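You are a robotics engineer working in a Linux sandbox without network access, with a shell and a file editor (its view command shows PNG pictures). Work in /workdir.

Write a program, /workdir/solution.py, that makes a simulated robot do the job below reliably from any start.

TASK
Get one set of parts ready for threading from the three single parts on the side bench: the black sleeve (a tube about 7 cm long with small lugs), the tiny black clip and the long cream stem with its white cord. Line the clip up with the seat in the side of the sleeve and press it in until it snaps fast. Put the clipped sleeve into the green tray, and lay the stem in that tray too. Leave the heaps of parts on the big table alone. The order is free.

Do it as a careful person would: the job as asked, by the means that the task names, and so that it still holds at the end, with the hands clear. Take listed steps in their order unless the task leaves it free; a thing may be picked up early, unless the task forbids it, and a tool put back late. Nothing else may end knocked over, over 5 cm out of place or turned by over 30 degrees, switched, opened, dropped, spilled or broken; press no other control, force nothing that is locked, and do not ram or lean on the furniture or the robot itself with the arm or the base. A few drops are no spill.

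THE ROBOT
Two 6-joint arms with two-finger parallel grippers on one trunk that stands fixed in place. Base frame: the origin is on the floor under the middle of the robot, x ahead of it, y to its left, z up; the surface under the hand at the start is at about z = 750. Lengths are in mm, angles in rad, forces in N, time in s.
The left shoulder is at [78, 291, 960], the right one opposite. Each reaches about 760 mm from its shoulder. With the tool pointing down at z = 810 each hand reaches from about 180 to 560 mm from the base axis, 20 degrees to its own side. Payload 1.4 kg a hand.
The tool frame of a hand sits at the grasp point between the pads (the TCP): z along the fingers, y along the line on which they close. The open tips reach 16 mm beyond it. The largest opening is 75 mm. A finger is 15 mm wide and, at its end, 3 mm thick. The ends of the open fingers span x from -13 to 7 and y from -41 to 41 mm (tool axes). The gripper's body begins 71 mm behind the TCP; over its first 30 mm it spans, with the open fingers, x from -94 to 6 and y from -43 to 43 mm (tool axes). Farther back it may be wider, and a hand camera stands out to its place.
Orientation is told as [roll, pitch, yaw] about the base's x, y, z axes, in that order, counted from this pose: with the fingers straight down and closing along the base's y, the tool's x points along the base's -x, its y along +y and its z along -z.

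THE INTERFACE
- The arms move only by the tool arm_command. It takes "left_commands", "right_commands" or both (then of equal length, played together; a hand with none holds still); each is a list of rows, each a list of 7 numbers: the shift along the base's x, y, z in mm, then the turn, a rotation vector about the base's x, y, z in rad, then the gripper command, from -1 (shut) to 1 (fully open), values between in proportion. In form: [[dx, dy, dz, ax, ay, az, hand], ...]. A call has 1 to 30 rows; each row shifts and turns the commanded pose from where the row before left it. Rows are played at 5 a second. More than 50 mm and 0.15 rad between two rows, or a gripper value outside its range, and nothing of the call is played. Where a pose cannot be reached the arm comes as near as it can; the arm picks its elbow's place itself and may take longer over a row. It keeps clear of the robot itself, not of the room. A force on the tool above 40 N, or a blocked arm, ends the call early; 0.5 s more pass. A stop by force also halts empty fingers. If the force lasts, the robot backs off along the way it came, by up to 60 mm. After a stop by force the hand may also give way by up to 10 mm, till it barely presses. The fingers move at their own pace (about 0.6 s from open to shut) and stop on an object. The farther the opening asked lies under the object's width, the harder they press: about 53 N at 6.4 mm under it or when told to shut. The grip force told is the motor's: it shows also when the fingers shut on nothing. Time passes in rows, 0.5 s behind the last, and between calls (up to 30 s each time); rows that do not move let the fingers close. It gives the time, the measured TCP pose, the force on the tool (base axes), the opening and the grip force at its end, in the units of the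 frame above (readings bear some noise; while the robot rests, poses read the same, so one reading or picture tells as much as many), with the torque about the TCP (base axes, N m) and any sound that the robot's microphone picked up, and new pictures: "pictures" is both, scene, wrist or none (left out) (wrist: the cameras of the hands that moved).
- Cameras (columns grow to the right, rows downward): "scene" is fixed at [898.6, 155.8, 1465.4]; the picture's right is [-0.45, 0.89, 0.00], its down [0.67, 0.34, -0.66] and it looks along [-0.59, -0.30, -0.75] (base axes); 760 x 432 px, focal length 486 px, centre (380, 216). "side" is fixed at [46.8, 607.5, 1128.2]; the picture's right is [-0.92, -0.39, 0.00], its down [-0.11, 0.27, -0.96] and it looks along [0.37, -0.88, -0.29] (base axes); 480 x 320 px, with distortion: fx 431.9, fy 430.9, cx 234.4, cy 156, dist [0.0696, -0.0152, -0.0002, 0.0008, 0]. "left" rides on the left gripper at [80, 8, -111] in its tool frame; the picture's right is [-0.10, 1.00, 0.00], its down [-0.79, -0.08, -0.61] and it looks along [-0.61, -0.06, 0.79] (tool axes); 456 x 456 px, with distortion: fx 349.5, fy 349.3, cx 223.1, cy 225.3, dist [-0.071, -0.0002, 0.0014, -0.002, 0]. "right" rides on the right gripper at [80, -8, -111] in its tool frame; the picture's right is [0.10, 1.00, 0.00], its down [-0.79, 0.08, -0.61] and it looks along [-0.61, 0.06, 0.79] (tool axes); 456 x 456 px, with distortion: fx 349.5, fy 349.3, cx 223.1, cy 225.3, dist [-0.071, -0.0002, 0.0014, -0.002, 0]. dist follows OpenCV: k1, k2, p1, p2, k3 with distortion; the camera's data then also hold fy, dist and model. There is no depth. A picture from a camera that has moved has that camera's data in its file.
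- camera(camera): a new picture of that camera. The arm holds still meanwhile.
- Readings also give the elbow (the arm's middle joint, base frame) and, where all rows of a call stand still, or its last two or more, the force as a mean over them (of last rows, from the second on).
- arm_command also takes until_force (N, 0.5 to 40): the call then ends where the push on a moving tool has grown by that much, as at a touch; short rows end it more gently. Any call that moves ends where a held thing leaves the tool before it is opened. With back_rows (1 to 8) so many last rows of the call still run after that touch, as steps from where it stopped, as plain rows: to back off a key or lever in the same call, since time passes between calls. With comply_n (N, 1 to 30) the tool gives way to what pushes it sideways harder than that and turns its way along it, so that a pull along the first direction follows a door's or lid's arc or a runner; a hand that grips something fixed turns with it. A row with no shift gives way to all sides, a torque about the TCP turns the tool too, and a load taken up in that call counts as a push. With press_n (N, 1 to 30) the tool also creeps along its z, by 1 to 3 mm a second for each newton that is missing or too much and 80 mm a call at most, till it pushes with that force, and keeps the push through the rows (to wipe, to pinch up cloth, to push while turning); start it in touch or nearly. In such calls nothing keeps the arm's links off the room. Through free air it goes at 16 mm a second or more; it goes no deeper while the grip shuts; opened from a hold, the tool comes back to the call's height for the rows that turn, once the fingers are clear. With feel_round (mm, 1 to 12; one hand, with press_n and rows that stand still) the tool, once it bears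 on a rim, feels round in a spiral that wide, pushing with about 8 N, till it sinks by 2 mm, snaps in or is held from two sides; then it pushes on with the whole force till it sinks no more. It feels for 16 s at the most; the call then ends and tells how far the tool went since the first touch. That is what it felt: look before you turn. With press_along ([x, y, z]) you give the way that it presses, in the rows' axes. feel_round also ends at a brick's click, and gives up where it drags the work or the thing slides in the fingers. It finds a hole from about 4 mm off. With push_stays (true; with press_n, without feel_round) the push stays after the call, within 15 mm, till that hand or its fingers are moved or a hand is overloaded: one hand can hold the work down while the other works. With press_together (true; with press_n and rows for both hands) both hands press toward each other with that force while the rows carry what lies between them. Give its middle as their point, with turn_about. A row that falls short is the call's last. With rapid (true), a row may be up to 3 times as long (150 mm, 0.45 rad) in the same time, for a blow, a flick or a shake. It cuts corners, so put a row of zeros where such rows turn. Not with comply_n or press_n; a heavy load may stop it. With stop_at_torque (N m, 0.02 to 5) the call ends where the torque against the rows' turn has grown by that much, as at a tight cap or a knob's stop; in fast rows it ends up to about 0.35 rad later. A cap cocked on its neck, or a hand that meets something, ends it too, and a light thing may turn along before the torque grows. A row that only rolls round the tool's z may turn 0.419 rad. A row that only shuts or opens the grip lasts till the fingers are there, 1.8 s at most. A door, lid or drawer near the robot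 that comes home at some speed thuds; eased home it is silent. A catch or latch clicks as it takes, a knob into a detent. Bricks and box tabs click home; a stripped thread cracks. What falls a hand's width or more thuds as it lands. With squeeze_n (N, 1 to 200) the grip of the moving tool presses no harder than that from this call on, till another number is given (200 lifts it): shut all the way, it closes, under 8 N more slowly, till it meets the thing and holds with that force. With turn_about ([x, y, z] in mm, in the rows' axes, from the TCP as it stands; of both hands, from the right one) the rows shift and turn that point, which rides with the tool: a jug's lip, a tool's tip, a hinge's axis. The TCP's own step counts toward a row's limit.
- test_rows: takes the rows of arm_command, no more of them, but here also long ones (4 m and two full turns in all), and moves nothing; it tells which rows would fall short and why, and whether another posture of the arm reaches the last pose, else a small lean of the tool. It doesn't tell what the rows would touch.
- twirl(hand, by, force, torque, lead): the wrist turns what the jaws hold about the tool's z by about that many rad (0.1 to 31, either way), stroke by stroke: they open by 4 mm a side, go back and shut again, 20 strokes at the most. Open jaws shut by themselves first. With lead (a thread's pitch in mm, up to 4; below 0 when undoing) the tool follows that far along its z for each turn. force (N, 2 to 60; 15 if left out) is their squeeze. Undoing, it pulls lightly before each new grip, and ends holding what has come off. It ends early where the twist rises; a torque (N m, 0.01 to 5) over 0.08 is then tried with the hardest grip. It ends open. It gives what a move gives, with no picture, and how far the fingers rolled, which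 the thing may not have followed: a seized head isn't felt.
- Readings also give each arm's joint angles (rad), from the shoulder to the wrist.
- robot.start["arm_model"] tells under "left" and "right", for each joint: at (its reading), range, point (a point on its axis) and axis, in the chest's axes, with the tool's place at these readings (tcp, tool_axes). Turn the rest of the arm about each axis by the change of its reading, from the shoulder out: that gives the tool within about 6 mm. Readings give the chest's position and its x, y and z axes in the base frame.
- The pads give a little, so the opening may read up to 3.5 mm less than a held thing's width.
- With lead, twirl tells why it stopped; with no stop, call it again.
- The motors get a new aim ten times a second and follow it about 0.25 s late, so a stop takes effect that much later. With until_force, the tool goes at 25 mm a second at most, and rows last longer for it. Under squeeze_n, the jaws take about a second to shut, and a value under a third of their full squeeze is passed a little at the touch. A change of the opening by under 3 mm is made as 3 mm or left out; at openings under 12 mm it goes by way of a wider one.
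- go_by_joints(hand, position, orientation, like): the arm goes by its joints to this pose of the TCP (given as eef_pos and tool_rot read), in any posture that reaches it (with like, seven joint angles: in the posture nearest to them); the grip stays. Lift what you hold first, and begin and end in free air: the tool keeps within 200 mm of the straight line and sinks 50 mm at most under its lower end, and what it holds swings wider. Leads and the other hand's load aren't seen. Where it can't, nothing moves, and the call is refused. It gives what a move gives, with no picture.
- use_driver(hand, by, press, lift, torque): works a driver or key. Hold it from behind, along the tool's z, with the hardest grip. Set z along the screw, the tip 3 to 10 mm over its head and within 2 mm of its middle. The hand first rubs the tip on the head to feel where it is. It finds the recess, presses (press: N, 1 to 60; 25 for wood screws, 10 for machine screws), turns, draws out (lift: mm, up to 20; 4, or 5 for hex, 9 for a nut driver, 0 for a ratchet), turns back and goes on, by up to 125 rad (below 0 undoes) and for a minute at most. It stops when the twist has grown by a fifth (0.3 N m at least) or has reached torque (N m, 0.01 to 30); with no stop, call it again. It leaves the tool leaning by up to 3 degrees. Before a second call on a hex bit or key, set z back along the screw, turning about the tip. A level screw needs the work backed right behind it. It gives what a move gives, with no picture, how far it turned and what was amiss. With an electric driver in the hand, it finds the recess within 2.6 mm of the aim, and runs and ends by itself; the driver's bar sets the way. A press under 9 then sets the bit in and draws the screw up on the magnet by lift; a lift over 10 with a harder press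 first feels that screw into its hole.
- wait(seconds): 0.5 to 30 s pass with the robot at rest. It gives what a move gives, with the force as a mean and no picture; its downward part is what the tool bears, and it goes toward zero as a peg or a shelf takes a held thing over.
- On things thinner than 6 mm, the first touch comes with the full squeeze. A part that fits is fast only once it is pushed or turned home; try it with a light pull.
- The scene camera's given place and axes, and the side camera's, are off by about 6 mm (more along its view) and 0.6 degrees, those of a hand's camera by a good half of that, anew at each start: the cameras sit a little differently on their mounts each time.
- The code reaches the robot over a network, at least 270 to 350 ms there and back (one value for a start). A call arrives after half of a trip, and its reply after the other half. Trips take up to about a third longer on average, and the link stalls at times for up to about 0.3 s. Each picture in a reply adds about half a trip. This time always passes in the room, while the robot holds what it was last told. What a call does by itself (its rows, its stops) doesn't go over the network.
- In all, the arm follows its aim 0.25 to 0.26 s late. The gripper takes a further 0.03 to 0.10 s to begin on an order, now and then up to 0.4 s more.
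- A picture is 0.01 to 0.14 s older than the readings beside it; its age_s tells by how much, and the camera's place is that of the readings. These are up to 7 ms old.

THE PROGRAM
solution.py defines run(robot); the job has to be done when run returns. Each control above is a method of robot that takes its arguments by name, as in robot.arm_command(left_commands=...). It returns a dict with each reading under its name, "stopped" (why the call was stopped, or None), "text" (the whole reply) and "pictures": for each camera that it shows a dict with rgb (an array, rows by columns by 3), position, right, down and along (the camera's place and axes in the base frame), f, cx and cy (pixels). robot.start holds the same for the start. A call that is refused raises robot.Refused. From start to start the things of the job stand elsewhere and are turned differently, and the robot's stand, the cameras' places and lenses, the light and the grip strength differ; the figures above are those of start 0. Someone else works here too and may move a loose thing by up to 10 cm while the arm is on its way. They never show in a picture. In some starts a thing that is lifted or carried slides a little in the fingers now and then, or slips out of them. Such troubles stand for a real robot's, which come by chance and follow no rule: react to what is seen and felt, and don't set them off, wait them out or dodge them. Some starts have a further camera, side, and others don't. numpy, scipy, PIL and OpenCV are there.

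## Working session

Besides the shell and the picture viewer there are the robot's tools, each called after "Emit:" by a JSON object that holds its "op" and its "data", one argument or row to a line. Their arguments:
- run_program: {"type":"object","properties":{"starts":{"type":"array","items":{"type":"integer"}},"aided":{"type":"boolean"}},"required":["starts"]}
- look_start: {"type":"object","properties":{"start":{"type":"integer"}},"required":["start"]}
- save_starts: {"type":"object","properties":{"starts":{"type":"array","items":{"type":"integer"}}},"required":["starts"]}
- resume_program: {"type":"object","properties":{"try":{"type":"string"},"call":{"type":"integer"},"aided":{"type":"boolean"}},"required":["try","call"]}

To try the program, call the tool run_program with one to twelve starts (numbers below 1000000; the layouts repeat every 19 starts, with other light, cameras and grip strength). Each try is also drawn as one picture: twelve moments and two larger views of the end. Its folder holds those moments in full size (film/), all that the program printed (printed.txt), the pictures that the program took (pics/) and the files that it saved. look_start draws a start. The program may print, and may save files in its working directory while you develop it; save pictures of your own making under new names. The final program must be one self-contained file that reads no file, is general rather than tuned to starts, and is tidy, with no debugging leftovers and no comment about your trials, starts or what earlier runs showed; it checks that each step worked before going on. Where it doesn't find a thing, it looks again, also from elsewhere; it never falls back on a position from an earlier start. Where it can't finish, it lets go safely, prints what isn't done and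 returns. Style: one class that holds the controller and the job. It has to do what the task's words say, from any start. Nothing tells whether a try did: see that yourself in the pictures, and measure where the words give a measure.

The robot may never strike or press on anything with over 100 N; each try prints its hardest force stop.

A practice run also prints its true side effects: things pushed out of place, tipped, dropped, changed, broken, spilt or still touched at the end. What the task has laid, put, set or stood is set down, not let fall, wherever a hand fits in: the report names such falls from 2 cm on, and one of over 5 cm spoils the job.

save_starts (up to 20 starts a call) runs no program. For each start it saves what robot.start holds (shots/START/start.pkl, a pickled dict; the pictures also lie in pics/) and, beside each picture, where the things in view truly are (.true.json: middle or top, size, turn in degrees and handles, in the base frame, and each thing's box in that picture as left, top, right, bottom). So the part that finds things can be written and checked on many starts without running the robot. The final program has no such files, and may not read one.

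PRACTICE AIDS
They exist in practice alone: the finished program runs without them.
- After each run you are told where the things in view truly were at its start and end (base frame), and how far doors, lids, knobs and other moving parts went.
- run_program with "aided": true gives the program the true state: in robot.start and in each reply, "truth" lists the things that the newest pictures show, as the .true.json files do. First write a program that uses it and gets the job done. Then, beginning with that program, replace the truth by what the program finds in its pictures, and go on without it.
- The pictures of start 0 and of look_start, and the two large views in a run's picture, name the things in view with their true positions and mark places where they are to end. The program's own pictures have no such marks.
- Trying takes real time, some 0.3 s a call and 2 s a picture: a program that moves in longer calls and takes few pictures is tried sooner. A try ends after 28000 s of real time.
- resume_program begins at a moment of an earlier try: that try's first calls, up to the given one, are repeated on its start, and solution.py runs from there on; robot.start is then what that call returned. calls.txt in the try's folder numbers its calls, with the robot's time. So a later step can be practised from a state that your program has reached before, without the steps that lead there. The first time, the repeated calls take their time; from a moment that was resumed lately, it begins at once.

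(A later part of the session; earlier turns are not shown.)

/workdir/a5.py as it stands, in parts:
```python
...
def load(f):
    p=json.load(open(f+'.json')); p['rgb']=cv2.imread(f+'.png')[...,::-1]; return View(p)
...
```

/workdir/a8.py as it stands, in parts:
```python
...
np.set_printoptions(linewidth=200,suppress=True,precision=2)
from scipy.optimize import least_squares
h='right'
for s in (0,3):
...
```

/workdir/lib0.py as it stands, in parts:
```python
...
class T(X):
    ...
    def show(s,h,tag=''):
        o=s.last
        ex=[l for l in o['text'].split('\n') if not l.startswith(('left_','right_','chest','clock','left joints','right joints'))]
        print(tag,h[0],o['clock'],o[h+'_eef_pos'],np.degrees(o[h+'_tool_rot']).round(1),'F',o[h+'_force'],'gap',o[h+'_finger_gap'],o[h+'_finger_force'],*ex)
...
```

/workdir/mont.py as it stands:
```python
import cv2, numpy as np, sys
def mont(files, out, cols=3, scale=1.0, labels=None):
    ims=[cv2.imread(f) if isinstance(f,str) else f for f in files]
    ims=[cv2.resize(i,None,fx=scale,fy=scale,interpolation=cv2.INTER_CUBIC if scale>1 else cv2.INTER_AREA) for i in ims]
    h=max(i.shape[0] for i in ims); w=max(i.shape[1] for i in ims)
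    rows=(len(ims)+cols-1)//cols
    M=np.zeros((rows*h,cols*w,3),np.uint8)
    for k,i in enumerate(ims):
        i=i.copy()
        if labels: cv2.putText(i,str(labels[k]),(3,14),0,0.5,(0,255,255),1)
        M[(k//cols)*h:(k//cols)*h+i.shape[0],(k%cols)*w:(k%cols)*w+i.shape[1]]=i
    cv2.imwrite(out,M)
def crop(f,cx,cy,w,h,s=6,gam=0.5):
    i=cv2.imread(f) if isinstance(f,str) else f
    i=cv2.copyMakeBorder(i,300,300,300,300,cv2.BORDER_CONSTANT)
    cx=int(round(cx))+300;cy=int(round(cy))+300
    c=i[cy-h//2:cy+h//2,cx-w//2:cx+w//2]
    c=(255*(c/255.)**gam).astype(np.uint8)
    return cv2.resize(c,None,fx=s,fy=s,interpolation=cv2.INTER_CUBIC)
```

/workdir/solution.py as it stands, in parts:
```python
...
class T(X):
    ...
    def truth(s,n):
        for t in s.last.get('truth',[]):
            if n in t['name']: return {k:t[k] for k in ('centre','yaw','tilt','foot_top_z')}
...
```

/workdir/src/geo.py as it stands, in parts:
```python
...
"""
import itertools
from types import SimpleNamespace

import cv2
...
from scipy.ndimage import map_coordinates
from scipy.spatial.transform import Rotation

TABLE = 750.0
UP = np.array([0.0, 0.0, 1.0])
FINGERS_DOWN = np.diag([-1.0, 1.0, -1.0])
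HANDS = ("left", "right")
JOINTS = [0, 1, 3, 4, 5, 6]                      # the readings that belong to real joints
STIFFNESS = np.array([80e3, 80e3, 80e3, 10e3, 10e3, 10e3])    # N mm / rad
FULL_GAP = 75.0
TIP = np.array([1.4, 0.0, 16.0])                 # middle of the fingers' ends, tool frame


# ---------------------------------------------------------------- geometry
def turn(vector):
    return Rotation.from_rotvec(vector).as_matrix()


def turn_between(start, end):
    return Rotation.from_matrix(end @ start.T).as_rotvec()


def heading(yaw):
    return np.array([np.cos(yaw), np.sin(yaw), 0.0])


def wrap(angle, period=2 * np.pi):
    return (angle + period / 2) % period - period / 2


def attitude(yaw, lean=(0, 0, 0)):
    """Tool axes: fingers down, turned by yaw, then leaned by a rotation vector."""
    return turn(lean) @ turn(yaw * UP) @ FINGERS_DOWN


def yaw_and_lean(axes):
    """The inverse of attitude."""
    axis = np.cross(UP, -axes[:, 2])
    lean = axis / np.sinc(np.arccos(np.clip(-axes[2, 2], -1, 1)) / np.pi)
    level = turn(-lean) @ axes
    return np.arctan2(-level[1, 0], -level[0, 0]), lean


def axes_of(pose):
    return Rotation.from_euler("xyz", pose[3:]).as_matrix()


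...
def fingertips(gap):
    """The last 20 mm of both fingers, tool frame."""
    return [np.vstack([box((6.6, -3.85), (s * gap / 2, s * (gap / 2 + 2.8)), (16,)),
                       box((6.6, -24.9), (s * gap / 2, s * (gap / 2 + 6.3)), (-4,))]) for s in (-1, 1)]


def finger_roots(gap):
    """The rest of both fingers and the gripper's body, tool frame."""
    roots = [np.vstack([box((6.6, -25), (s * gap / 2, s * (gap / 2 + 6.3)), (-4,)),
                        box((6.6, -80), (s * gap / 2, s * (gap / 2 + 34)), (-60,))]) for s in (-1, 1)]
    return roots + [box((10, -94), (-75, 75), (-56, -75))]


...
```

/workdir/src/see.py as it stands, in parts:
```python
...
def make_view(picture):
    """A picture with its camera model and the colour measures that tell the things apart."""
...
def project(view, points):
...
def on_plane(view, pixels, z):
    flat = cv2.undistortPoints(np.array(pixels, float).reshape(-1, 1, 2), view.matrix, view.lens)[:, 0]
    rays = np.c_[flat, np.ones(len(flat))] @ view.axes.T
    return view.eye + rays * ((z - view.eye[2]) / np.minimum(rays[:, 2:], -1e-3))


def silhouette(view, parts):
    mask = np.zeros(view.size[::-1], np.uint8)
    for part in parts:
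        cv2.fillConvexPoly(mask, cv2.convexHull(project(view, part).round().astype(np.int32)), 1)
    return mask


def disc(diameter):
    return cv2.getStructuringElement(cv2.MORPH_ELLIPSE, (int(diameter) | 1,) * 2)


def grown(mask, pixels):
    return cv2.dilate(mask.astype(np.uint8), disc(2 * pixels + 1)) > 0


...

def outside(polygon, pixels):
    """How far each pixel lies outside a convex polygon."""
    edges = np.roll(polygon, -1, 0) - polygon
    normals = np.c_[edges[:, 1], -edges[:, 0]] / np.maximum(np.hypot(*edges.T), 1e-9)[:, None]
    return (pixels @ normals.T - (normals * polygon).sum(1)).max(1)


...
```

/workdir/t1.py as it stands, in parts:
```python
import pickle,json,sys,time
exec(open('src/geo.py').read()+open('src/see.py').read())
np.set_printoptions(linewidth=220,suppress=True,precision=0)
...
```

```bash
cd /workdir && ls runs; ls runs/022*/; python3 - <<'E'
from mont import *
import glob
d=glob.glob('runs/022*')[0]
mont([f'{d}/{t}.png' for t in ('a','g')]+['shots/16/pics/000_left.png','shots/1/pics/000_right.png','shots/9/pics/000_left.png','shots/7/pics/000_left.png'],'v/m.png',3,0.9)
E
```

```text
002_start0
003_start0
004_start0
005_start0
006_start0
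007_start0
008_start0
009_start0
010_start0
011_start0
012_start0
013_start0
013_start3
014_start0
014_start3
015_start0
015_start3
016_start0
017_start0
018_start0
019_start0
020_start0
020_start3
021_start0
021_start3
022_start0
023_start0
024_start0
025_start0
calls.txt
film
film.png
fit_s0.png
fit_s1.png
fit_s10.png
fit_s11.png
fit_s2.png
fit_s3.png
fit_s4.png
fit_s5.png
fit_s6.png
fit_s7.png
fit_s8.png
fit_s9.png
j.png
log.pkl
pics
printed.txt
solution.py[ WARN:0@0.009] global loadsave.cpp:275 findDecoder imread_('runs/022_start0/a.png'): can't open/read file: check file path/integrity
[ WARN:0@0.009] global loadsave.cpp:275 findDecoder imread_('runs/022_start0/g.png'): can't open/read file: check file path/integrity
Traceback (most recent call last):
  File "<stdin>", line 4, in <module>
  File "/workdir/mont.py", line 4, in mont
    ims=[cv2.resize(i,None,fx=scale,fy=scale,interpolation=cv2.INTER_CUBIC if scale>1 else cv2.INTER_AREA) for i in ims]
         ~~~~~~~~~~^^^^^^^^^^^^^^^^^^^^^^^^^^^^^^^^^^^^^^^^^^^^^^^^^^^^^^^^^^^^^^^^^^^^^^^^^^^^^^^^^^^^^^^
cv2.error: OpenCV(4.12.0) /io/opencv/modules/imgproc/src/resize.cpp:4208: error: (-215:Assertion failed) !ssize.empty() in function 'resize'
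```

View /workdir/v/m.png

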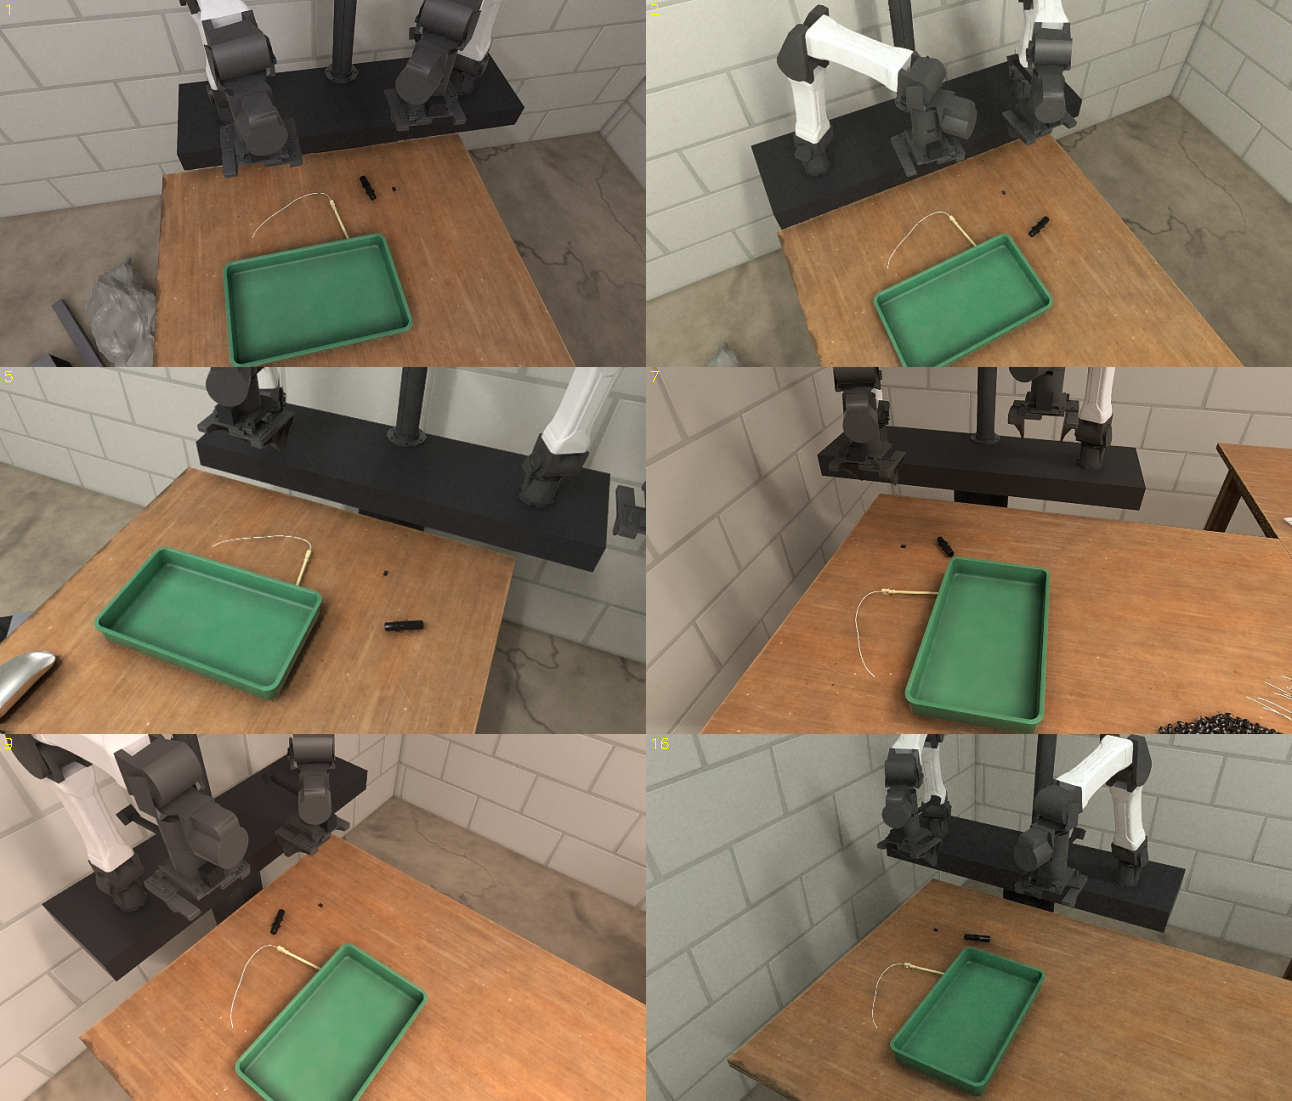

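```bash
cd /workdir && ls runs/*/a.png runs/*/g.png; python3 - <<'E'
from mont import *
import glob
d=sorted(glob.glob('runs/*/g.png'))[-1][:-6]
mont([f'{d}/{t}.png' for t in ('a','g')]+['shots/16/pics/000_left.png','shots/1/pics/000_right.png','shots/9/pics/000_left.png','shots/7/pics/000_left.png'],'v/m.png',3,0.9)
E
```

```text
runs/005_start0/a.png
runs/006_start0/a.png
runs/006_start0/g.png
runs/007_start0/a.png
runs/007_start0/g.png
runs/008_start0/a.png
runs/009_start0/a.png
runs/009_start0/g.png
runs/011_start0/a.png
runs/012_start0/a.png
runs/016_start0/a.png
runs/017_start0/a.png
runs/018_start0/a.png
runs/018_start0/g.png
```

View /workdir/v/m.png

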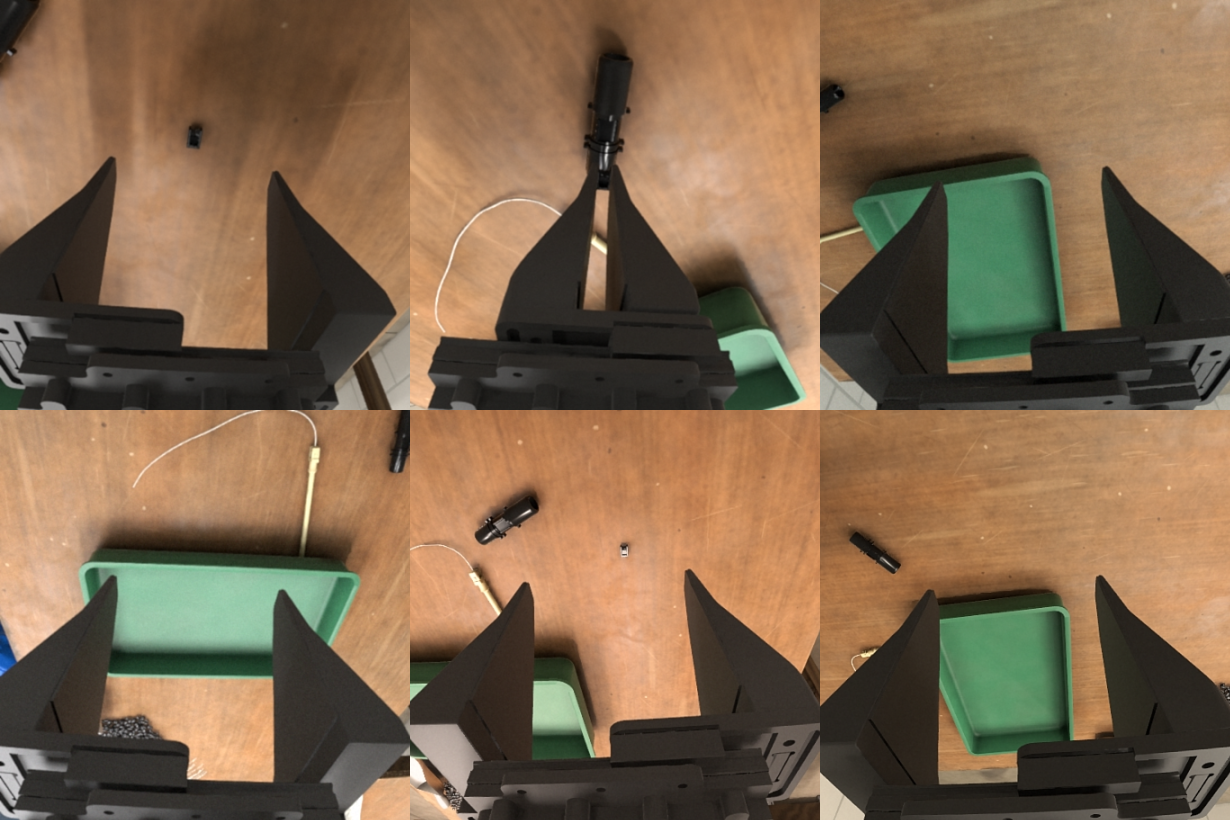

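```bash
cd /workdir && cat > src/ctl.py <<'E'


# ---------------------------------------------------------------- the robot and its job

class Setback(Exception):
    """A step did not work out; the job lets go, looks again and tries anew."""


class Job:
    """Drives the two arms, one at a time, through the job.

    Places are those of the point between the fingertips; axes are the tool's true axes.
    """

    def __init__(self, robot):
        self.robot = robot
        self.state = robot.start
        self.sounds = []
        self.arms = []
        for name in HANDS:
            self.arm = self.describe_arm(name, robot.start["arm_model"][name])
            self.arm.aim = self.read_pose()
            self.arms.append(self.arm)
        self.seen = {}
        self.tray_home = None
        self.clip_fast = False

    # ------------------------------------------------------------ readings and kinematics

    def describe_arm(self, name, model):
        chest = np.array(self.state["chest position"], float)
        chest_axes = np.array(self.state["chest axes"], float)
        hinges = np.array(model["axis"], float)[JOINTS] @ chest_axes
        u, _, vt = np.linalg.svd((np.array(model["tool_axes"], float) @ chest_axes).T)
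        return SimpleNamespace(
            name=name, zero=np.array(model["at"])[JOINTS], limits=np.array(model["range"])[JOINTS],
            pivots=np.array(model["point"])[JOINTS] @ chest_axes + chest,
            hinges=hinges / np.linalg.norm(hinges, axis=1)[:, None],
            tcp=np.array(model["tcp"]) @ chest_axes + chest, tool=u @ vt,
            grip=1.0, slack=np.zeros(6), tilt=np.zeros(3), fingers=np.zeros(3), measured=False)

    def reading(self, name):
        return np.array(self.state[f"{self.arm.name}_{name}"], float)

    def read_pose(self):
        return self.reading("eef_pos"), axes_of(np.r_[0, 0, 0, self.reading("tool_rot")]) @ FINGERS_DOWN

    def bearing(self, point):
        x, y, _ = point - self.arm.pivots[0]
        return np.arctan2(y, x)

    def tilt_at(self, point):
        """The turn from the tool's axes as read to its true axes; it goes round with the shoulder."""
        return turn(turn(self.bearing(point) * UP) @ self.arm.tilt)

    def pose(self):
        tcp, axes = self.read_pose()
        axes = self.tilt_at(tcp) @ axes
        return tcp + axes @ (TIP + self.arm.fingers), axes

    def as_read(self, tip, axes):
        tcp = tip - axes @ (TIP + self.arm.fingers)
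        return tcp, self.tilt_at(tcp).T @ axes

    def kinematics(self, angles):
        """The TCP, the tool's axes and the Jacobian at these joint angles."""
        arm, rotation, shift, joints = self.arm, np.eye(3), np.zeros(3), []
        for pivot, hinge, own in zip(arm.pivots, arm.hinges, turn(arm.hinges * (angles - arm.zero)[:, None])):
            joints.append((rotation @ pivot + shift, rotation @ hinge))
            shift = shift + rotation @ (pivot - own @ pivot)
            rotation = rotation @ own
        tcp = rotation @ arm.tcp + shift
        pivots, hinges = np.transpose(joints, (1, 0, 2))
        return tcp, rotation @ arm.tool, np.c_[np.cross(hinges, tcp - pivots), hinges].T

    def reaches(self, tip, axes, spare=10):
        """Whether the arm can take this pose, with some reach and joint travel to spare."""
        arm = self.arm
        tcp, axes = self.as_read(tip + spare * heading(self.bearing(tip)), axes)
        angles = arm.zero.copy()
        angles[0] += self.bearing(tcp) - self.bearing(arm.pivots[5])
        angles[5] = wrap(self.bearing(tcp) - yaw_and_lean(axes)[0])
        for _ in range(25):
            at, now, jacobian = self.kinematics(angles)
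            step = np.linalg.lstsq(jacobian, np.r_[tcp - at, turn_between(now, axes)], rcond=1e-7)[0]
            if abs(step).max() < 1e-3:
                return bool((angles > arm.limits[:, 0] + 0.05).all() and (angles < arm.limits[:, 1] - 0.05).all())
            angles += step * min(1, 0.4 / abs(step).max())
        return False

    # ------------------------------------------------------------ motion

    def play(self, path, **options):
        """Lead the commanded pose through the (TCP, axes) of path, one row for each."""
        arm, rows = self.arm, []
        for tcp, axes in path:
            shift, spin = np.round(tcp - arm.aim[0], 1), np.round(turn_between(arm.aim[1], axes), 3)
            arm.aim = arm.aim[0] + shift, turn(spin) @ arm.aim[1]
            rows.append(np.r_[shift, spin, arm.grip].tolist())
        for first in range(0, len(rows), 30):
            self.state = self.robot.arm_command(**{f"{arm.name}_commands": rows[first:first + 30]}, **options)
            self.sounds += re.findall(r"heard: (.*)", self.state["text"])
            if self.state["stopped"] or "out of reach" in self.state["text"]:
                arm.aim = self.read_pose()
                raise Setback(f"the {arm.name} arm stopped: {self.state['stopped'] or 'out of reach'}")

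    def note_slack(self):
        """In free air: remember how far the command has to lead the tool."""
        (tcp, axes), aim = self.read_pose(), self.arm.aim
        self.arm.slack = np.r_[aim[0] - tcp, turn_between(axes, aim[1])]

    def aim_for(self, tip, axes):
        tcp, axes = self.as_read(tip, axes)
        return tcp + self.arm.slack[:3], turn(self.arm.slack[3:]) @ axes

    def line(self, start, end, step):
        """Even rows from one commanded pose to another, turning the way that the wrist can."""
        ends = []
        for tcp, axes in (start, end):
            yaw, lean = yaw_and_lean(axes)
            ends.append(np.r_[tcp, self.bearing(tcp) + wrap(yaw - self.bearing(tcp)), lean])
        change = ends[1] - ends[0]
        count = int(max(np.linalg.norm(change[:3]) / step, (abs(change[3]) + np.linalg.norm(change[4:])) / 0.12)) + 1
        return [(p[:3], attitude(p[3], p[4:])) for p in np.linspace(*ends, count + 1)[1:]]

    def move(self, tip, axes=None, step=25, free=True, tolerance=None):
        """Go straight to a pose; with a tolerance, correct till the fingertips are that near."""
        axes = self.pose()[1] if axes is None else axes
        for _ in range(4):
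            self.play(self.line(self.arm.aim, self.aim_for(tip, axes), step))
            if free:
                self.note_slack()
            if tolerance is None or np.linalg.norm(self.pose()[0] - tip) < tolerance:
                break

    def travel(self, tip, axes, height=CRUISE, tolerance=3):
        """Go to a pose by way of a safe height."""
        here = self.pose()[0]
        height = max(height, min(here[2], tip[2]))
        if here[2] < height - 8:
            self.move(np.r_[here[:2], height])
        if tip[2] < height - 8:
            self.move(np.r_[tip[:2], height], axes, step=35)
        self.move(tip, axes, step=35, tolerance=tolerance)

    def stroke(self, shift, axes):
        """Rise and come straight down again, to end shifted by this much.

        Small moves stick in the joints; strokes that all run alike end where they are aimed.
        """
        tcp, old = self.arm.aim
        new = turn(0.7 * turn_between(self.pose()[1], axes)) @ old
        end, top = tcp + shift, tcp + shift + 25 * UP
        aside = top + 8 * heading(self.bearing(tcp) + np.pi / 2)
        self.play([(tcp + 25 * UP, old)] + [(p, new) for p in (aside, aside, top, *np.linspace(top, end, 11))])

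    def set_gap(self, gap, **options):
        self.arm.grip = round(2 * gap / FULL_GAP - 1, 3)
        self.play([self.arm.aim] * (6 if gap == 0 else 2), **options)

    def park(self):
        """Put the arm beside the work, where it hides nothing."""
        tip = np.r_[self.arm.pivots[0][:2], PARK_HEIGHT] + (190, 0, 0)
        if np.linalg.norm(self.pose()[0] - tip) > 40:
            self.travel(tip, attitude(0), tolerance=None)

    # ------------------------------------------------------------ looking

    def look(self):
        """A picture from the hand's camera, placed truly and with the fingers marked as hiding."""
        view = make_view(self.robot.camera(camera=self.arm.name)["pictures"][self.arm.name])
        tcp = self.reading("eef_pos")
        tilt, (tip, axes), gap = self.tilt_at(tcp), self.pose(), float(self.reading("finger_gap"))
        view.eye, view.axes = tcp + tilt @ (view.eye - tcp), tilt @ view.axes
        view.hidden = [(part - TIP) @ axes.T + tip for part in fingertips(gap) + finger_roots(gap)]
        return view
E
python3 - <<'E'
s=open('/workdir/src/geo.py').read()
s=s.replace("import itertools\n","import itertools\nimport re\n")
s=s.replace("FULL_GAP = 75.0\n","FULL_GAP = 75.0\nCRUISE = 835.0                                   # fingertip height that clears the tray\nPARK_HEIGHT = 940.0\n")
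open('/workdir/src/geo.py','w').write(s)
E
cat > build.py <<'E'
import sys,os
parts=['geo','see','ctl','job']
s=''.join(open(f'src/{p}.py').read() for p in parts if os.path.exists(f'src/{p}.py'))
for a in sys.argv[1:]: s+='\n\n'+open(f'src/{a}.py').read()
open('solution.py','w').write(s)
compile(s,'solution.py','exec'); print(len(s.splitlines()),'lines')
E
cat > src/dev.py <<'E'
import pickle, traceback
np.set_printoptions(linewidth=200, suppress=True, precision=1)
class Spy:
    def __init__(s, robot):
        s.r=robot; s.start=robot.start; s.Refused=robot.Refused; s.log=[]; s.n=0; s.truth={}; s.note(robot.start); s.job=None
    def note(s,o):
        for t in o.get('truth',[]): s.truth[t['name'].split()[-1]]=t
    def __getattr__(s,k):
        f=getattr(s.r,k)
        def g(**kw):
            o=f(**kw); s.n+=1; s.note(o)
            s.log.append((k,kw,{a:b for a,b in o.items() if a not in('arm_model','pictures')}))
            for l in o['text'].split('\n'):
                if k!='camera' and l and not l.startswith(('left_','right_','chest','clock')): print(f'  [{s.n}]',l[:200])
            return o
        return g
def tr(spy,*names):
    return ' '.join(f"{n}:{np.array(t['centre']).astype(int)} y{t.get('yaw',0):.0f} t{t.get('tilt',0)}" for n in names for t in [spy.truth.get(n)] if t)
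E
cat > src/x1.py <<'E'
def run(robot):
    spy=Spy(robot); j=Job(spy); out=[]
    for j.arm in j.arms: j.park()
    sl=np.array(spy.truth['sleeve']['centre']); sy=np.radians(spy.truth['sleeve']['yaw'])
    for j.arm in j.arms:
        c=np.array([300.,0,0]) if np.linalg.norm(sl[:2]-j.arm.pivots[0][:2])>460 else sl*[1,1,0]
        for dy in (0,1.5,-1.5):
            yaw=j.bearing(c)+dy; A=attitude(yaw)
            for k,d in enumerate(([0,0,0],[0,40,0],[-40,40,0])):
                j.travel(c+[0,0,815]+turn(yaw*UP)@(np.array(d)+[30,-20,0]),A,height=815)
                p=spy.camera(camera=j.arm.name)['pictures'][j.arm.name]
                out.append(dict(arm=j.arm.name,dy=dy,k=k,pic=p,state={a:b for a,b in j.state.items() if a!='pictures'},truth=dict(spy.truth),bearing=j.bearing(j.pose()[0])))
                print(j.arm.name,dy,k,j.pose()[0],j.arm.slack[:3],np.degrees(j.arm.slack[3:]),j.reaches(*j.pose()))
        j.park()
    pickle.dump(out,open('out.pkl','wb'))
E
python3 build.py dev x1
```

```text
535 lines
```

Emit:
{"op": "run_program", "data": {
  "starts": [0,16,9],
  "aided": true
}}

```text
start 0: the program ran to its end; ended at 75 s after 51 calls; force stops 0; side effects: none; picture: runs/026_start0/film.png
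truly, at the start (base frame, mm): spare black sleeve middle [294.0, -32.0, 758.0], turned -39.0 degrees; green tray middle [575.0, -173.0, 776.0], turned 2.0 degrees; spare stem middle [439.0, -74.0, 754.0], turned 10.0 degrees; loose clip middle [330.0, 70.0, 752.0], turned 180.0 degrees; stem's tied cord middle [339.0, -191.0, 752.0]
truly, at the end (base frame, mm): spare black sleeve middle [294.0, -32.0, 758.0], turned -39.0 degrees; green tray middle [575.0, -173.0, 776.0], turned 2.0 degrees; spare stem middle [439.0, -74.0, 754.0], turned 10.0 degrees; stem's tied cord middle [339.0, -191.0, 752.0]; loose clip middle [330.0, 70.0, 752.0], turned 180.0 degrees

left 1.5 2 [275.7 -18.1 815.3] [ 0.3 -2.8  4.3] [-0.6 -0.2  0.1] True
  [18] left joints allow a turn about the tool's z of: [0.698, -3.491]
left -1.5 0 [259.9 -36.5 814.9] [-1.5 -1.8  4.4] [-0.6  0.  -0.5] False
  [20] left joints allow a turn about the tool's z of: [0.698, -3.491]
  [21] left joints allow a turn about the tool's z of: [0.698, -3.491]
left -1.5 1 [284.8 -66.4 815.1] [ 1.6 -0.1 -3.3] [ 0.4 -0.  -0.3] False
  [23] left joints allow a turn about the tool's z of: [0.524, -3.665]
  [24] left joints allow a turn about the tool's z of: [0.524, -3.665]
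left -1.5 2 [316.2 -41.1 816.2] [-0.2 -2.   5.1] [-0.6 -0.1 -0.2] False
  [26] left joints allow a turn about the tool's z of: [0.524, -3.665]
  [27] left joints allow a turn about the tool's z of: [2.269, -2.269]
  [28] right joints allow a turn about the tool's z of: [2.094, -2.094]
  [29] right joints allow a turn about the tool's z of: [2.094, -2.094]
right 0 0 [329.6 -23.  816.6] [-2.1  3.9 -1.1] [-0.3  0.5  0.2] True
  [31] right joints allow a turn about the tool's z of: [2.094, -2.094]
right 0 1 [298.1   4.7 814.5] [-1.5  2.9 -0.6] [-0.2  0.4 -0.2] True
  [33] right joints allow a turn about the tool's z of: [2.094, -2.094]
right 0 2 [272.9 -26.9 812.3] [-2.1  3.3  2.1] [ 0.3 -0.  -0.1] True
  [35] right joints allow a turn about the tool's z of: [3.491, -0.698]
right 1.5 0 [286.6   4.4 813.6] [-1.7  2.2  3.5] [ 0.6 -0.5  0.2] True
  [37] right joints allow a turn about the tool's z of: [3.491, -0.698]
right 1.5 1 [257.8 -22.5 814.7] [-0.8 -0.   3.8] [ 0.4 -0.5 -0.2] True
  [39] right joints allow a turn about the tool's z of: [3.665, -0.524]
  [40] right joints allow a turn about the tool's z of: [3.665, -0.524]
right 1.5 2 [286.5 -53.5 815.3] [ 3.1 -0.4  3.2] [ 0.5 -0.7 -0.2] True
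  [42] right joints allow a turn about the tool's z of: [0.698, -3.491]
right -1.5 0 [308.2 -65.8 816.3] [ 0.9 -0.6  1.9] [ 0.4 -0.4 -0.4] True
  [44] right joints allow a turn about the tool's z of: [0.698, -3.491]
  [45] right joints allow a turn about the tool's z of: [0.698, -3.491]
right -1.5 1 [330.6 -33.2 815.6] [-0.9  2.5 -2.4] [-0.4  0.5  0. ] True
  [47] right joints allow a turn about the tool's z of: [0.524, -3.665]
  [48] right joints allow a turn about the tool's z of: [0.524, -3.665]
right -1.5 2 [297.9  -9.2 813.4] [-1.7  0.8  4. ] [ 0.5 -0.5 -0.4] True
  [50] right joints allow a turn about the tool's z of: [0.524, -3.665]
  [51] right joints allow a turn about the tool's z of: [2.269, -2.269]

start 16: the program ran to its end; ended at 78 s after 57 calls; force stops 0; side effects: none; picture: runs/026_start16/film.png
truly, at the start (base frame, mm): spare black sleeve middle [365.0, 0.0, 758.0], turned -71.0 degrees; green tray middle [623.0, 125.0, 776.0], turned 92.0 degrees; spare stem middle [524.0, -11.0, 754.0], turned 100.0 degrees; loose clip middle [380.0, -120.0, 752.0], turned -90.0 degrees; stem's tied cord middle [641.0, -111.0, 752.0]
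truly, at the end (base frame, mm): spare black sleeve middle [365.0, 0.0, 758.0], turned -71.0 degrees; green tray middle [623.0, 125.0, 776.0], turned 92.0 degrees; spare stem middle [524.0, -11.0, 754.0], turned 100.0 degrees; loose clip middle [380.0, -120.0, 752.0], turned -90.0 degrees
e
  [23] left joints allow a turn about the tool's z of: [0.524, -3.665]
  [24] left joints allow a turn about the tool's z of: [0.524, -3.665]
left -1.5 2 [388.5  -6.8 814.5] [ 1.1 -1.4  8.2] [-0.9 -0.7  0. ] False
  [26] left joints allow a turn about the tool's z of: [0.524, -3.665]
  [27] left joints allow a turn about the tool's z of: [2.094, -2.269]
  [28] right joints allow a turn about the tool's z of: [2.094, -2.094]
  [29] right joints allow a turn about the tool's z of: [2.094, -2.094]
right 0 0 [399.5   7.6 813.8] [-0.9  1.3 -3.5] [-0.6  0.3  0.3] True
  [31] right joints allow a turn about the tool's z of: [2.094, -2.094]
right 0 1 [374.1  36.9 814.9] [-2.6 -0.3 -3.4] [-0.6  0.2 -0.1] True
  [33] right joints allow a turn about the tool's z of: [2.094, -2.094]
  [34] right joints allow a turn about the tool's z of: [2.094, -2.094]
  [35] right joints allow a turn about the tool's z of: [2.094, -2.094]
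  [36] right joints allow a turn about the tool's z of: [2.094, -2.094]
right 0 2 [343.    6.4 814.5] [1.5 4.7 7.8] [ 1.1 -1.1 -0.1] True
  [38] right joints allow a turn about the tool's z of: [3.491, -0.698]
  [39] right joints allow a turn about the tool's z of: [3.491, -0.698]
right 1.5 0 [360.9  35.9 815.9] [-0.8  1.6  4.6] [ 0.6 -0.3  0.6] True
  [41] right joints allow a turn about the tool's z of: [3.491, -0.698]
right 1.5 1 [330.9  11.3 816.5] [-1.3  0.2  3.1] [ 0.5 -0.2 -0.1] True
  [43] right joints allow a turn about the tool's z of: [3.665, -0.524]
  [44] right joints allow a turn about the tool's z of: [3.665, -0.524]
right 1.5 2 [355.1 -22.5 813.6] [2.8 1.8 5.8] [ 0.7 -0.3  0.1] True
  [46] right joints allow a turn about the tool's z of: [0.698, -3.491]
  [47] right joints allow a turn about the tool's z of: [0.698, -3.491]
right -1.5 0 [373.5 -34.7 815.3] [ 2.2 -0.4  3.5] [ 0.3 -0.6 -0.9] True
  [49] right joints allow a turn about the tool's z of: [0.698, -3.491]
  [50] right joints allow a turn about the tool's z of: [0.698, -3.491]
right -1.5 1 [403.   -4.7 814.8] [-0.5  0.9 -2.6] [-0.4  0.5  0.2] True
  [52] right joints allow a turn about the tool's z of: [0.524, -3.665]
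  [53] right joints allow a turn about the tool's z of: [0.524, -3.665]
  [54] right joints allow a turn about the tool's z of: [0.524, -3.665]
right -1.5 2 [370.9  21.5 816.2] [-0.8  1.   2.9] [-0.   0.  -0.1] True
  [56] right joints allow a turn about the tool's z of: [0.524, -3.665]
  [57] right joints allow a turn about the tool's z of: [2.094, -2.269]

start 9: the program crashed; ended at 7 s after 3 calls; force stops 0; side effects: none; picture: runs/026_start9/film.png
truly, at the start (base frame, mm): spare black sleeve middle [288.0, -89.0, 758.0], turned -64.0 degrees; green tray middle [575.0, -223.0, 776.0], turned 2.0 degrees; spare stem middle [439.0, -124.0, 754.0], turned 10.0 degrees; loose clip middle [330.0, 20.0, 752.0], turned 180.0 degrees; stem's tied cord middle [339.0, -241.0, 752.0]
truly, at the end (base frame, mm): spare black sleeve middle [288.0, -89.0, 758.0], turned -64.0 degrees; green tray middle [575.0, -223.0, 776.0], turned 2.0 degrees; spare stem middle [439.0, -124.0, 754.0], turned 10.0 degrees; loose clip middle [330.0, 20.0, 752.0], turned 180.0 degrees; stem's tied cord middle [339.0, -241.0, 752.0]
  [1] left joints allow a turn about the tool's z of: [2.269, -2.269]
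  [2] right joints allow a turn about the tool's z of: [2.269, -2.269]
  [3] left hand out of reach, approached as far as the arm can: row 13 (row 13: the arm would meet the other arm; short by 24.0 mm and 0.052 rad)
  [3] left joints allow a turn about the tool's z of: [0.0, -1.92]
Traceback (most recent call last):
  File "solution.py", line 530, in run
    j.travel(c+[0,0,815]+turn(yaw*UP)@(np.array(d)+[30,-20,0]),A,height=815)
    ~~~~~~~~^^^^^^^^^^^^^^^^^^^^^^^^^^^^^^^^^^^^^^^^^^^^^^^^^^^^^^^^^^^^^^^^
  File "solution.py", line 466, in travel
    self.move(tip, axes, step=35, tolerance=tolerance)
    ~~~~~~~~~^^^^^^^^^^^^^^^^^^^^^^^^^^^^^^^^^^^^^^^^^
  File "solution.py", line 452, in move
    self.play(self.line(self.arm.aim, self.aim_for(tip, axes), step))
    ~~~~~~~~~^^^^^^^^^^^^^^^^^^^^^^^^^^^^^^^^^^^^^^^^^^^^^^^^^^^^^^^^
  File "solution.py", line 427, in play
    raise Setback(f"the {arm.name} arm stopped: {self.state['stopped'] or 'out of reach'}")
<run_path>.Setback: the left arm stopped: out of reach
```

```bash
cd /workdir && cat > t5.py <<'E'
from t1 import *
s=pickle.load(open('shots/0/start.pkl','rb')); print(s['arm_model']['left']['axis'],s['arm_model']['left']['range'])
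for i,px in ((16,[(5,322),(270,175)]),(7,[(5,370),(200,215)])):
    v=make_view(pickle.load(open(f'shots/{i}/start.pkl','rb'))['pictures']['scene'])
    print(i,on_plane(v,px,0))
v=make_view(pickle.load(open(f'shots/7/start.pkl','rb'))['pictures']['scene'])
print(on_plane(v,[(605,428),(680,412),(720,375)],755))
E
python3 t5.py
python3 - <<'E'
from mont import *
mont(['shots/16/pics/000_scene.png','shots/7/pics/000_scene.png'],'v/m.png',2,0.8)
E
```

```text
[[0.0, 0.0, -1.0], [0.4428, 0.8966, 0.0], [0.0, 0.0, 0.0], [0.4428, 0.8966, 0.0], [0.4428, 0.8966, 0.0], [0.8966, -0.4428, 0.0015], [0.0021, 0.0076, 1.0]] [[-2.58309, 3.01942], [-1.53589, 2.05949], [0.0, 0.0], [0.03491, 3.05433], [-1.53589, 1.53589], [0.03491, 3.10669], [-2.05949, 2.05949]]
16 [[  629. -1411.     0.]
 [ -617. -1162.     0.]]
7 [[  442. -1178.     0.]
 [ -430.  -960.     0.]]
[[741. 402. 755.]
 [698. 501. 755.]
 [626. 571. 755.]]
```

View /workdir/v/m.png

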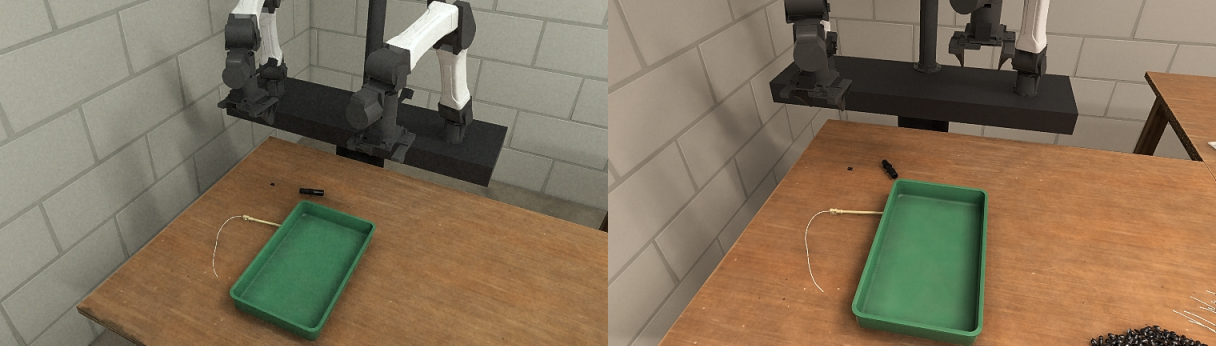

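```bash
cd /workdir && python3 - <<'E'
s=open('src/ctl.py').read()
s=s.replace("""        angles = arm.zero.copy()
        angles[0] += self.bearing(tcp) - self.bearing(arm.pivots[5])
        angles[5] = wrap(self.bearing(tcp) - yaw_and_lean(axes)[0])
""","""        swing, roll = self.bearing(tcp), wrap(yaw_and_lean(axes)[0] - self.bearing(tcp))
        angles = np.r_[swing * arm.hinges[0, 2], 0.6, 1.5, 1.0, np.pi / 2, roll * arm.hinges[5, 2]]
""").replace("+ (190, 0, 0)","+ (150, 0, 0)")
open('src/ctl.py','w').write(s)
s=open('src/dev.py').read()
s=s.replace("('left_','right_','chest','clock')","('left_','right_','chest','clock','left joints','right joints')")
open('src/dev.py','w').write(s)
s=open('src/see.py').read()
s=s.replace("def outside(polygon, pixels):",'''def grain(view):
    """The fine pattern of the wood, and where the picture shows it well."""
    level = np.log(view.rgb.sum(2) + 20)
    pattern = level - cv2.GaussianBlur(level, (0, 0), 5)
    usable = ~grown(~view.wood | (silhouette(view, view.hidden) > 0), 12)
    return (128 + 1200 * pattern).clip(0, 255).astype(np.uint8), usable


def fit_table(first, second):
    """The table's tilt and height as two views of its grain show them, or None."""
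    (pattern, usable), (other, other_usable) = grain(first), grain(second)
    rows, columns = np.indices(pattern.shape)
    ground = on_plane(first, np.c_[columns.ravel(), rows.ravel()], TABLE)
    lookup = project(second, ground).astype(np.float32).reshape(*pattern.shape, 2)
    usable &= cv2.remap(other_usable.astype(np.uint8), lookup, None, cv2.INTER_NEAREST) > 0
    usable &= np.linalg.norm(ground - first.eye, axis=1).reshape(pattern.shape) < 2 * (first.eye[2] - TABLE)
    other = cv2.remap(other, lookup, None, cv2.INTER_LINEAR)
    marks = cv2.goodFeaturesToTrack(pattern, 400, 0.002, 9, blockSize=9,
                                    mask=cv2.erode(usable.astype(np.uint8), disc(21), borderValue=0))
    if marks is None:
        return None
    there = cv2.calcOpticalFlowPyrLK(pattern, other, marks, None, winSize=(25, 25), maxLevel=2)[0]
    back = cv2.calcOpticalFlowPyrLK(other, pattern, there, None, winSize=(25, 25), maxLevel=2)[0]
    sure = np.linalg.norm(back - marks, axis=2)[:, 0] < 0.5
    if sure.sum() < 25:
        return None
    rays = on_plane(first, marks[sure], TABLE) - first.eye
    pixels = project(second, on_plane(first, there[sure], TABLE))
    spread = np.array([0.08, 0.08, 8, 0.01, 0.01, 0.01, 0.07, 0.07, 0.07])

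    def misfit(values):
        x = values * spread
        normal = turn((x[0], x[1], 0)) @ UP
        points = rays * ((TABLE + x[2] - first.eye[2]) / (rays @ normal))[:, None]
        moved = (points - turn(x[6:]) @ (second.eye - first.eye)) @ turn(x[3:6]) + second.eye
        return np.r_[(project(second, moved) - pixels).ravel(), 0.3 * values]

    fit = least_squares(misfit, np.zeros(9), loss="soft_l1", f_scale=1)
    fit = least_squares(misfit, fit.x, loss="cauchy", f_scale=0.3)
    agree = np.hypot(*fit.fun[:-9].reshape(-1, 2).T) < 0.7
    x = fit.x * spread
    return x, agree.sum(), len(agree), np.sqrt(np.diag(np.linalg.inv(fit.jac.T @ fit.jac)))[:2]*0.3*0.08


def outside(polygon, pixels):''')
open('src/see.py','w').write(s)
s=open('src/geo.py').read()
s=s.replace("from scipy.spatial","from scipy.optimize import least_squares\nfrom scipy.spatial")
open('src/geo.py','w').write(s)
E
cat > t6.py <<'E'
from t1 import *
np.set_printoptions(precision=2)
def wv(r):
    v=make_view(r['pic']); s=r['state']; c=r['arm']
    p=np.array(s[c+'_eef_pos']); R=Rotation.from_euler('xyz',s[c+'_tool_rot']).as_matrix()@FINGERS_DOWN
    v.hidden=[f@R.T+p for f in fingertips(75)+finger_roots(75)]
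    return v
if __name__=='__main__':
  for d in sys.argv[1:]:
    O=pickle.load(open(f'runs/{d}/out.pkl','rb')); print(d)
    for i in range(0,len(O),3):
        V=[wv(r) for r in O[i:i+3]]
        for a,b in ((0,1),(1,2)):
            t0=time.time(); r=fit_table(V[a],V[b])
            if r is None: print('none'); continue
            x,n,m,sd=r; B=turn(-O[i+a]['bearing']*UP)
            print(O[i]['arm'][0],O[i]['dy'],a,b,'tilt arm',np.degrees(B@np.r_[x[:2],0])[:2],'dz %.1f'%x[2],'rot',np.degrees(x[3:6]),'base',np.degrees(B@x[6:]),n,m,np.degrees(sd),'%.1fs'%(time.time()-t0))
E
python3 t6.py 026_start0 026_start16
```

```text
026_start0
l 0 0 1 tilt arm [0.51 0.08] dz 10.9 rot [-0.13  0.1   0.02] base [ 1.32 -0.02 -5.09] 104 179 [0.27 0.3 ] 0.1s
l 0 1 2 tilt arm [1.23 1.53] dz 1.8 rot [ 0.32 -0.02  0.06] base [ 0.11  0.2  -5.96] 89 154 [0.56 0.44] 0.1s
l 1.5 0 1 tilt arm [0.35 1.39] dz 1.9 rot [ 0.15 -0.12 -0.07] base [ 0.37  0.64 -2.93] 97 172 [0.43 0.27] 0.1s
l 1.5 1 2 tilt arm [0.01 1.  ] dz -9.4 rot [0.11 0.46 0.25] base [ 0.68 -0.36 -4.36] 127 213 [0.34 0.57] 0.1s
l -1.5 0 1 tilt arm [-0.51 -0.4 ] dz 10.7 rot [-0.12  0.34 -0.37] base [-0.16  1.25 -6.08] 135 179 [0.31 0.24] 0.1s
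l -1.5 1 2 tilt arm [ 0.02 -0.11] dz 9.5 rot [-0.09  0.03 -0.06] base [ 0.9   0.15 -6.29] 164 237 [0.27 0.35] 0.1s
r 0 0 1 tilt arm [-0.65  0.88] dz 1.0 rot [-0.04  0.16  0.04] base [-0.51 -0.11 -3.15] 162 177 [0.24 0.27] 0.1s
r 0 1 2 tilt arm [-0.93  0.85] dz 1.4 rot [-0.05 -0.05 -0.03] base [ 0.14  1.23 -2.86] 202 213 [0.29 0.23] 0.1s
r 1.5 0 1 tilt arm [-1.01  0.33] dz 0.9 rot [-0.01  0.    0.08] base [-0.01  0.35 -2.77] 181 186 [0.3  0.27] 0.1s
r 1.5 1 2 tilt arm [-0.64  0.33] dz -9.0 rot [ 0.14 -0.07  0.27] base [-1.93  0.38 -2.87] 250 260 [0.26 0.33] 0.1s
r -1.5 0 1 tilt arm [-0.25  1.28] dz 0.6 rot [-0.07  0.03 -0.33] base [-0.23  0.93 -5.41] 147 164 [0.33 0.32] 0.1s
r -1.5 1 2 tilt arm [-0.32  1.05] dz 0.3 rot [-0.08  0.08 -0.  ] base [-0.72 -0.16 -2.69] 205 236 [0.19 0.28] 0.1s
026_start16
l 0 0 1 tilt arm [-0.73 -2.98] dz -9.1 rot [-0.23  0.12 -0.24] base [-0.34 -0.03  1.63] 183 244 [0.24 0.29] 0.1s
l 0 1 2 tilt arm [-1.26 -3.44] dz 2.6 rot [-0.1   0.04 -0.02] base [-0.43 -3.51  1.89] 209 263 [0.28 0.28] 0.1s
l 1.5 0 1 tilt arm [-0.29 -2.86] dz 6.7 rot [ 0.15 -0.14  0.02] base [-0.57 -2.6   3.23] 97 153 [0.44 0.43] 0.1s
l 1.5 1 2 tilt arm [-1.98 -2.76] dz -7.9 rot [0.16 0.02 0.17] base [ 1.43 -0.24  1.62] 152 232 [0.36 0.4 ] 0.1s
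l -1.5 0 1 tilt arm [-1.37 -3.61] dz 9.1 rot [-0.2   0.07 -0.34] base [ 0.54 -2.96 -1.71] 217 269 [0.22 0.21] 0.1s
l -1.5 1 2 tilt arm [-0.97 -3.33] dz 8.3 rot [-0.14  0.34  0.01] base [-2.89 -0.4   2.28] 253 318 [0.23 0.27] 0.1s
r 0 0 1 tilt arm [-1.55  0.91] dz 6.3 rot [-0.32  0.21  0.01] base [ 0.08 -0.06  3.  ] 97 117 [0.41 0.58] 0.1s
r 0 1 2 tilt arm [-0.25  1.95] dz 1.7 rot [-0.18 -0.02 -0.1 ] base [0.1  1.64 3.01] 172 196 [0.34 0.27] 0.1s
r 1.5 0 1 tilt arm [-1.73  1.03] dz 4.4 rot [-0.03 -0.04  0.08] base [0.44 2.48 3.97] 137 149 [0.33 0.36] 0.1s
r 1.5 1 2 tilt arm [-1.17  1.45] dz -5.6 rot [ 0.1  -0.08  0.25] base [-1.6   0.29  3.88] 223 248 [0.26 0.35] 0.1s
r -1.5 0 1 tilt arm [-0.35  0.53] dz -1.9 rot [-0.16 -0.19 -0.35] base [-0.43  3.31  0.99] 114 132 [0.44 0.35] 0.1s
r -1.5 1 2 tilt arm [-0.31  1.41] dz 0.5 rot [-0.03  0.17  0.03] base [-0.2  -0.09  3.76] 207 232 [0.26 0.35] 0.1s
```

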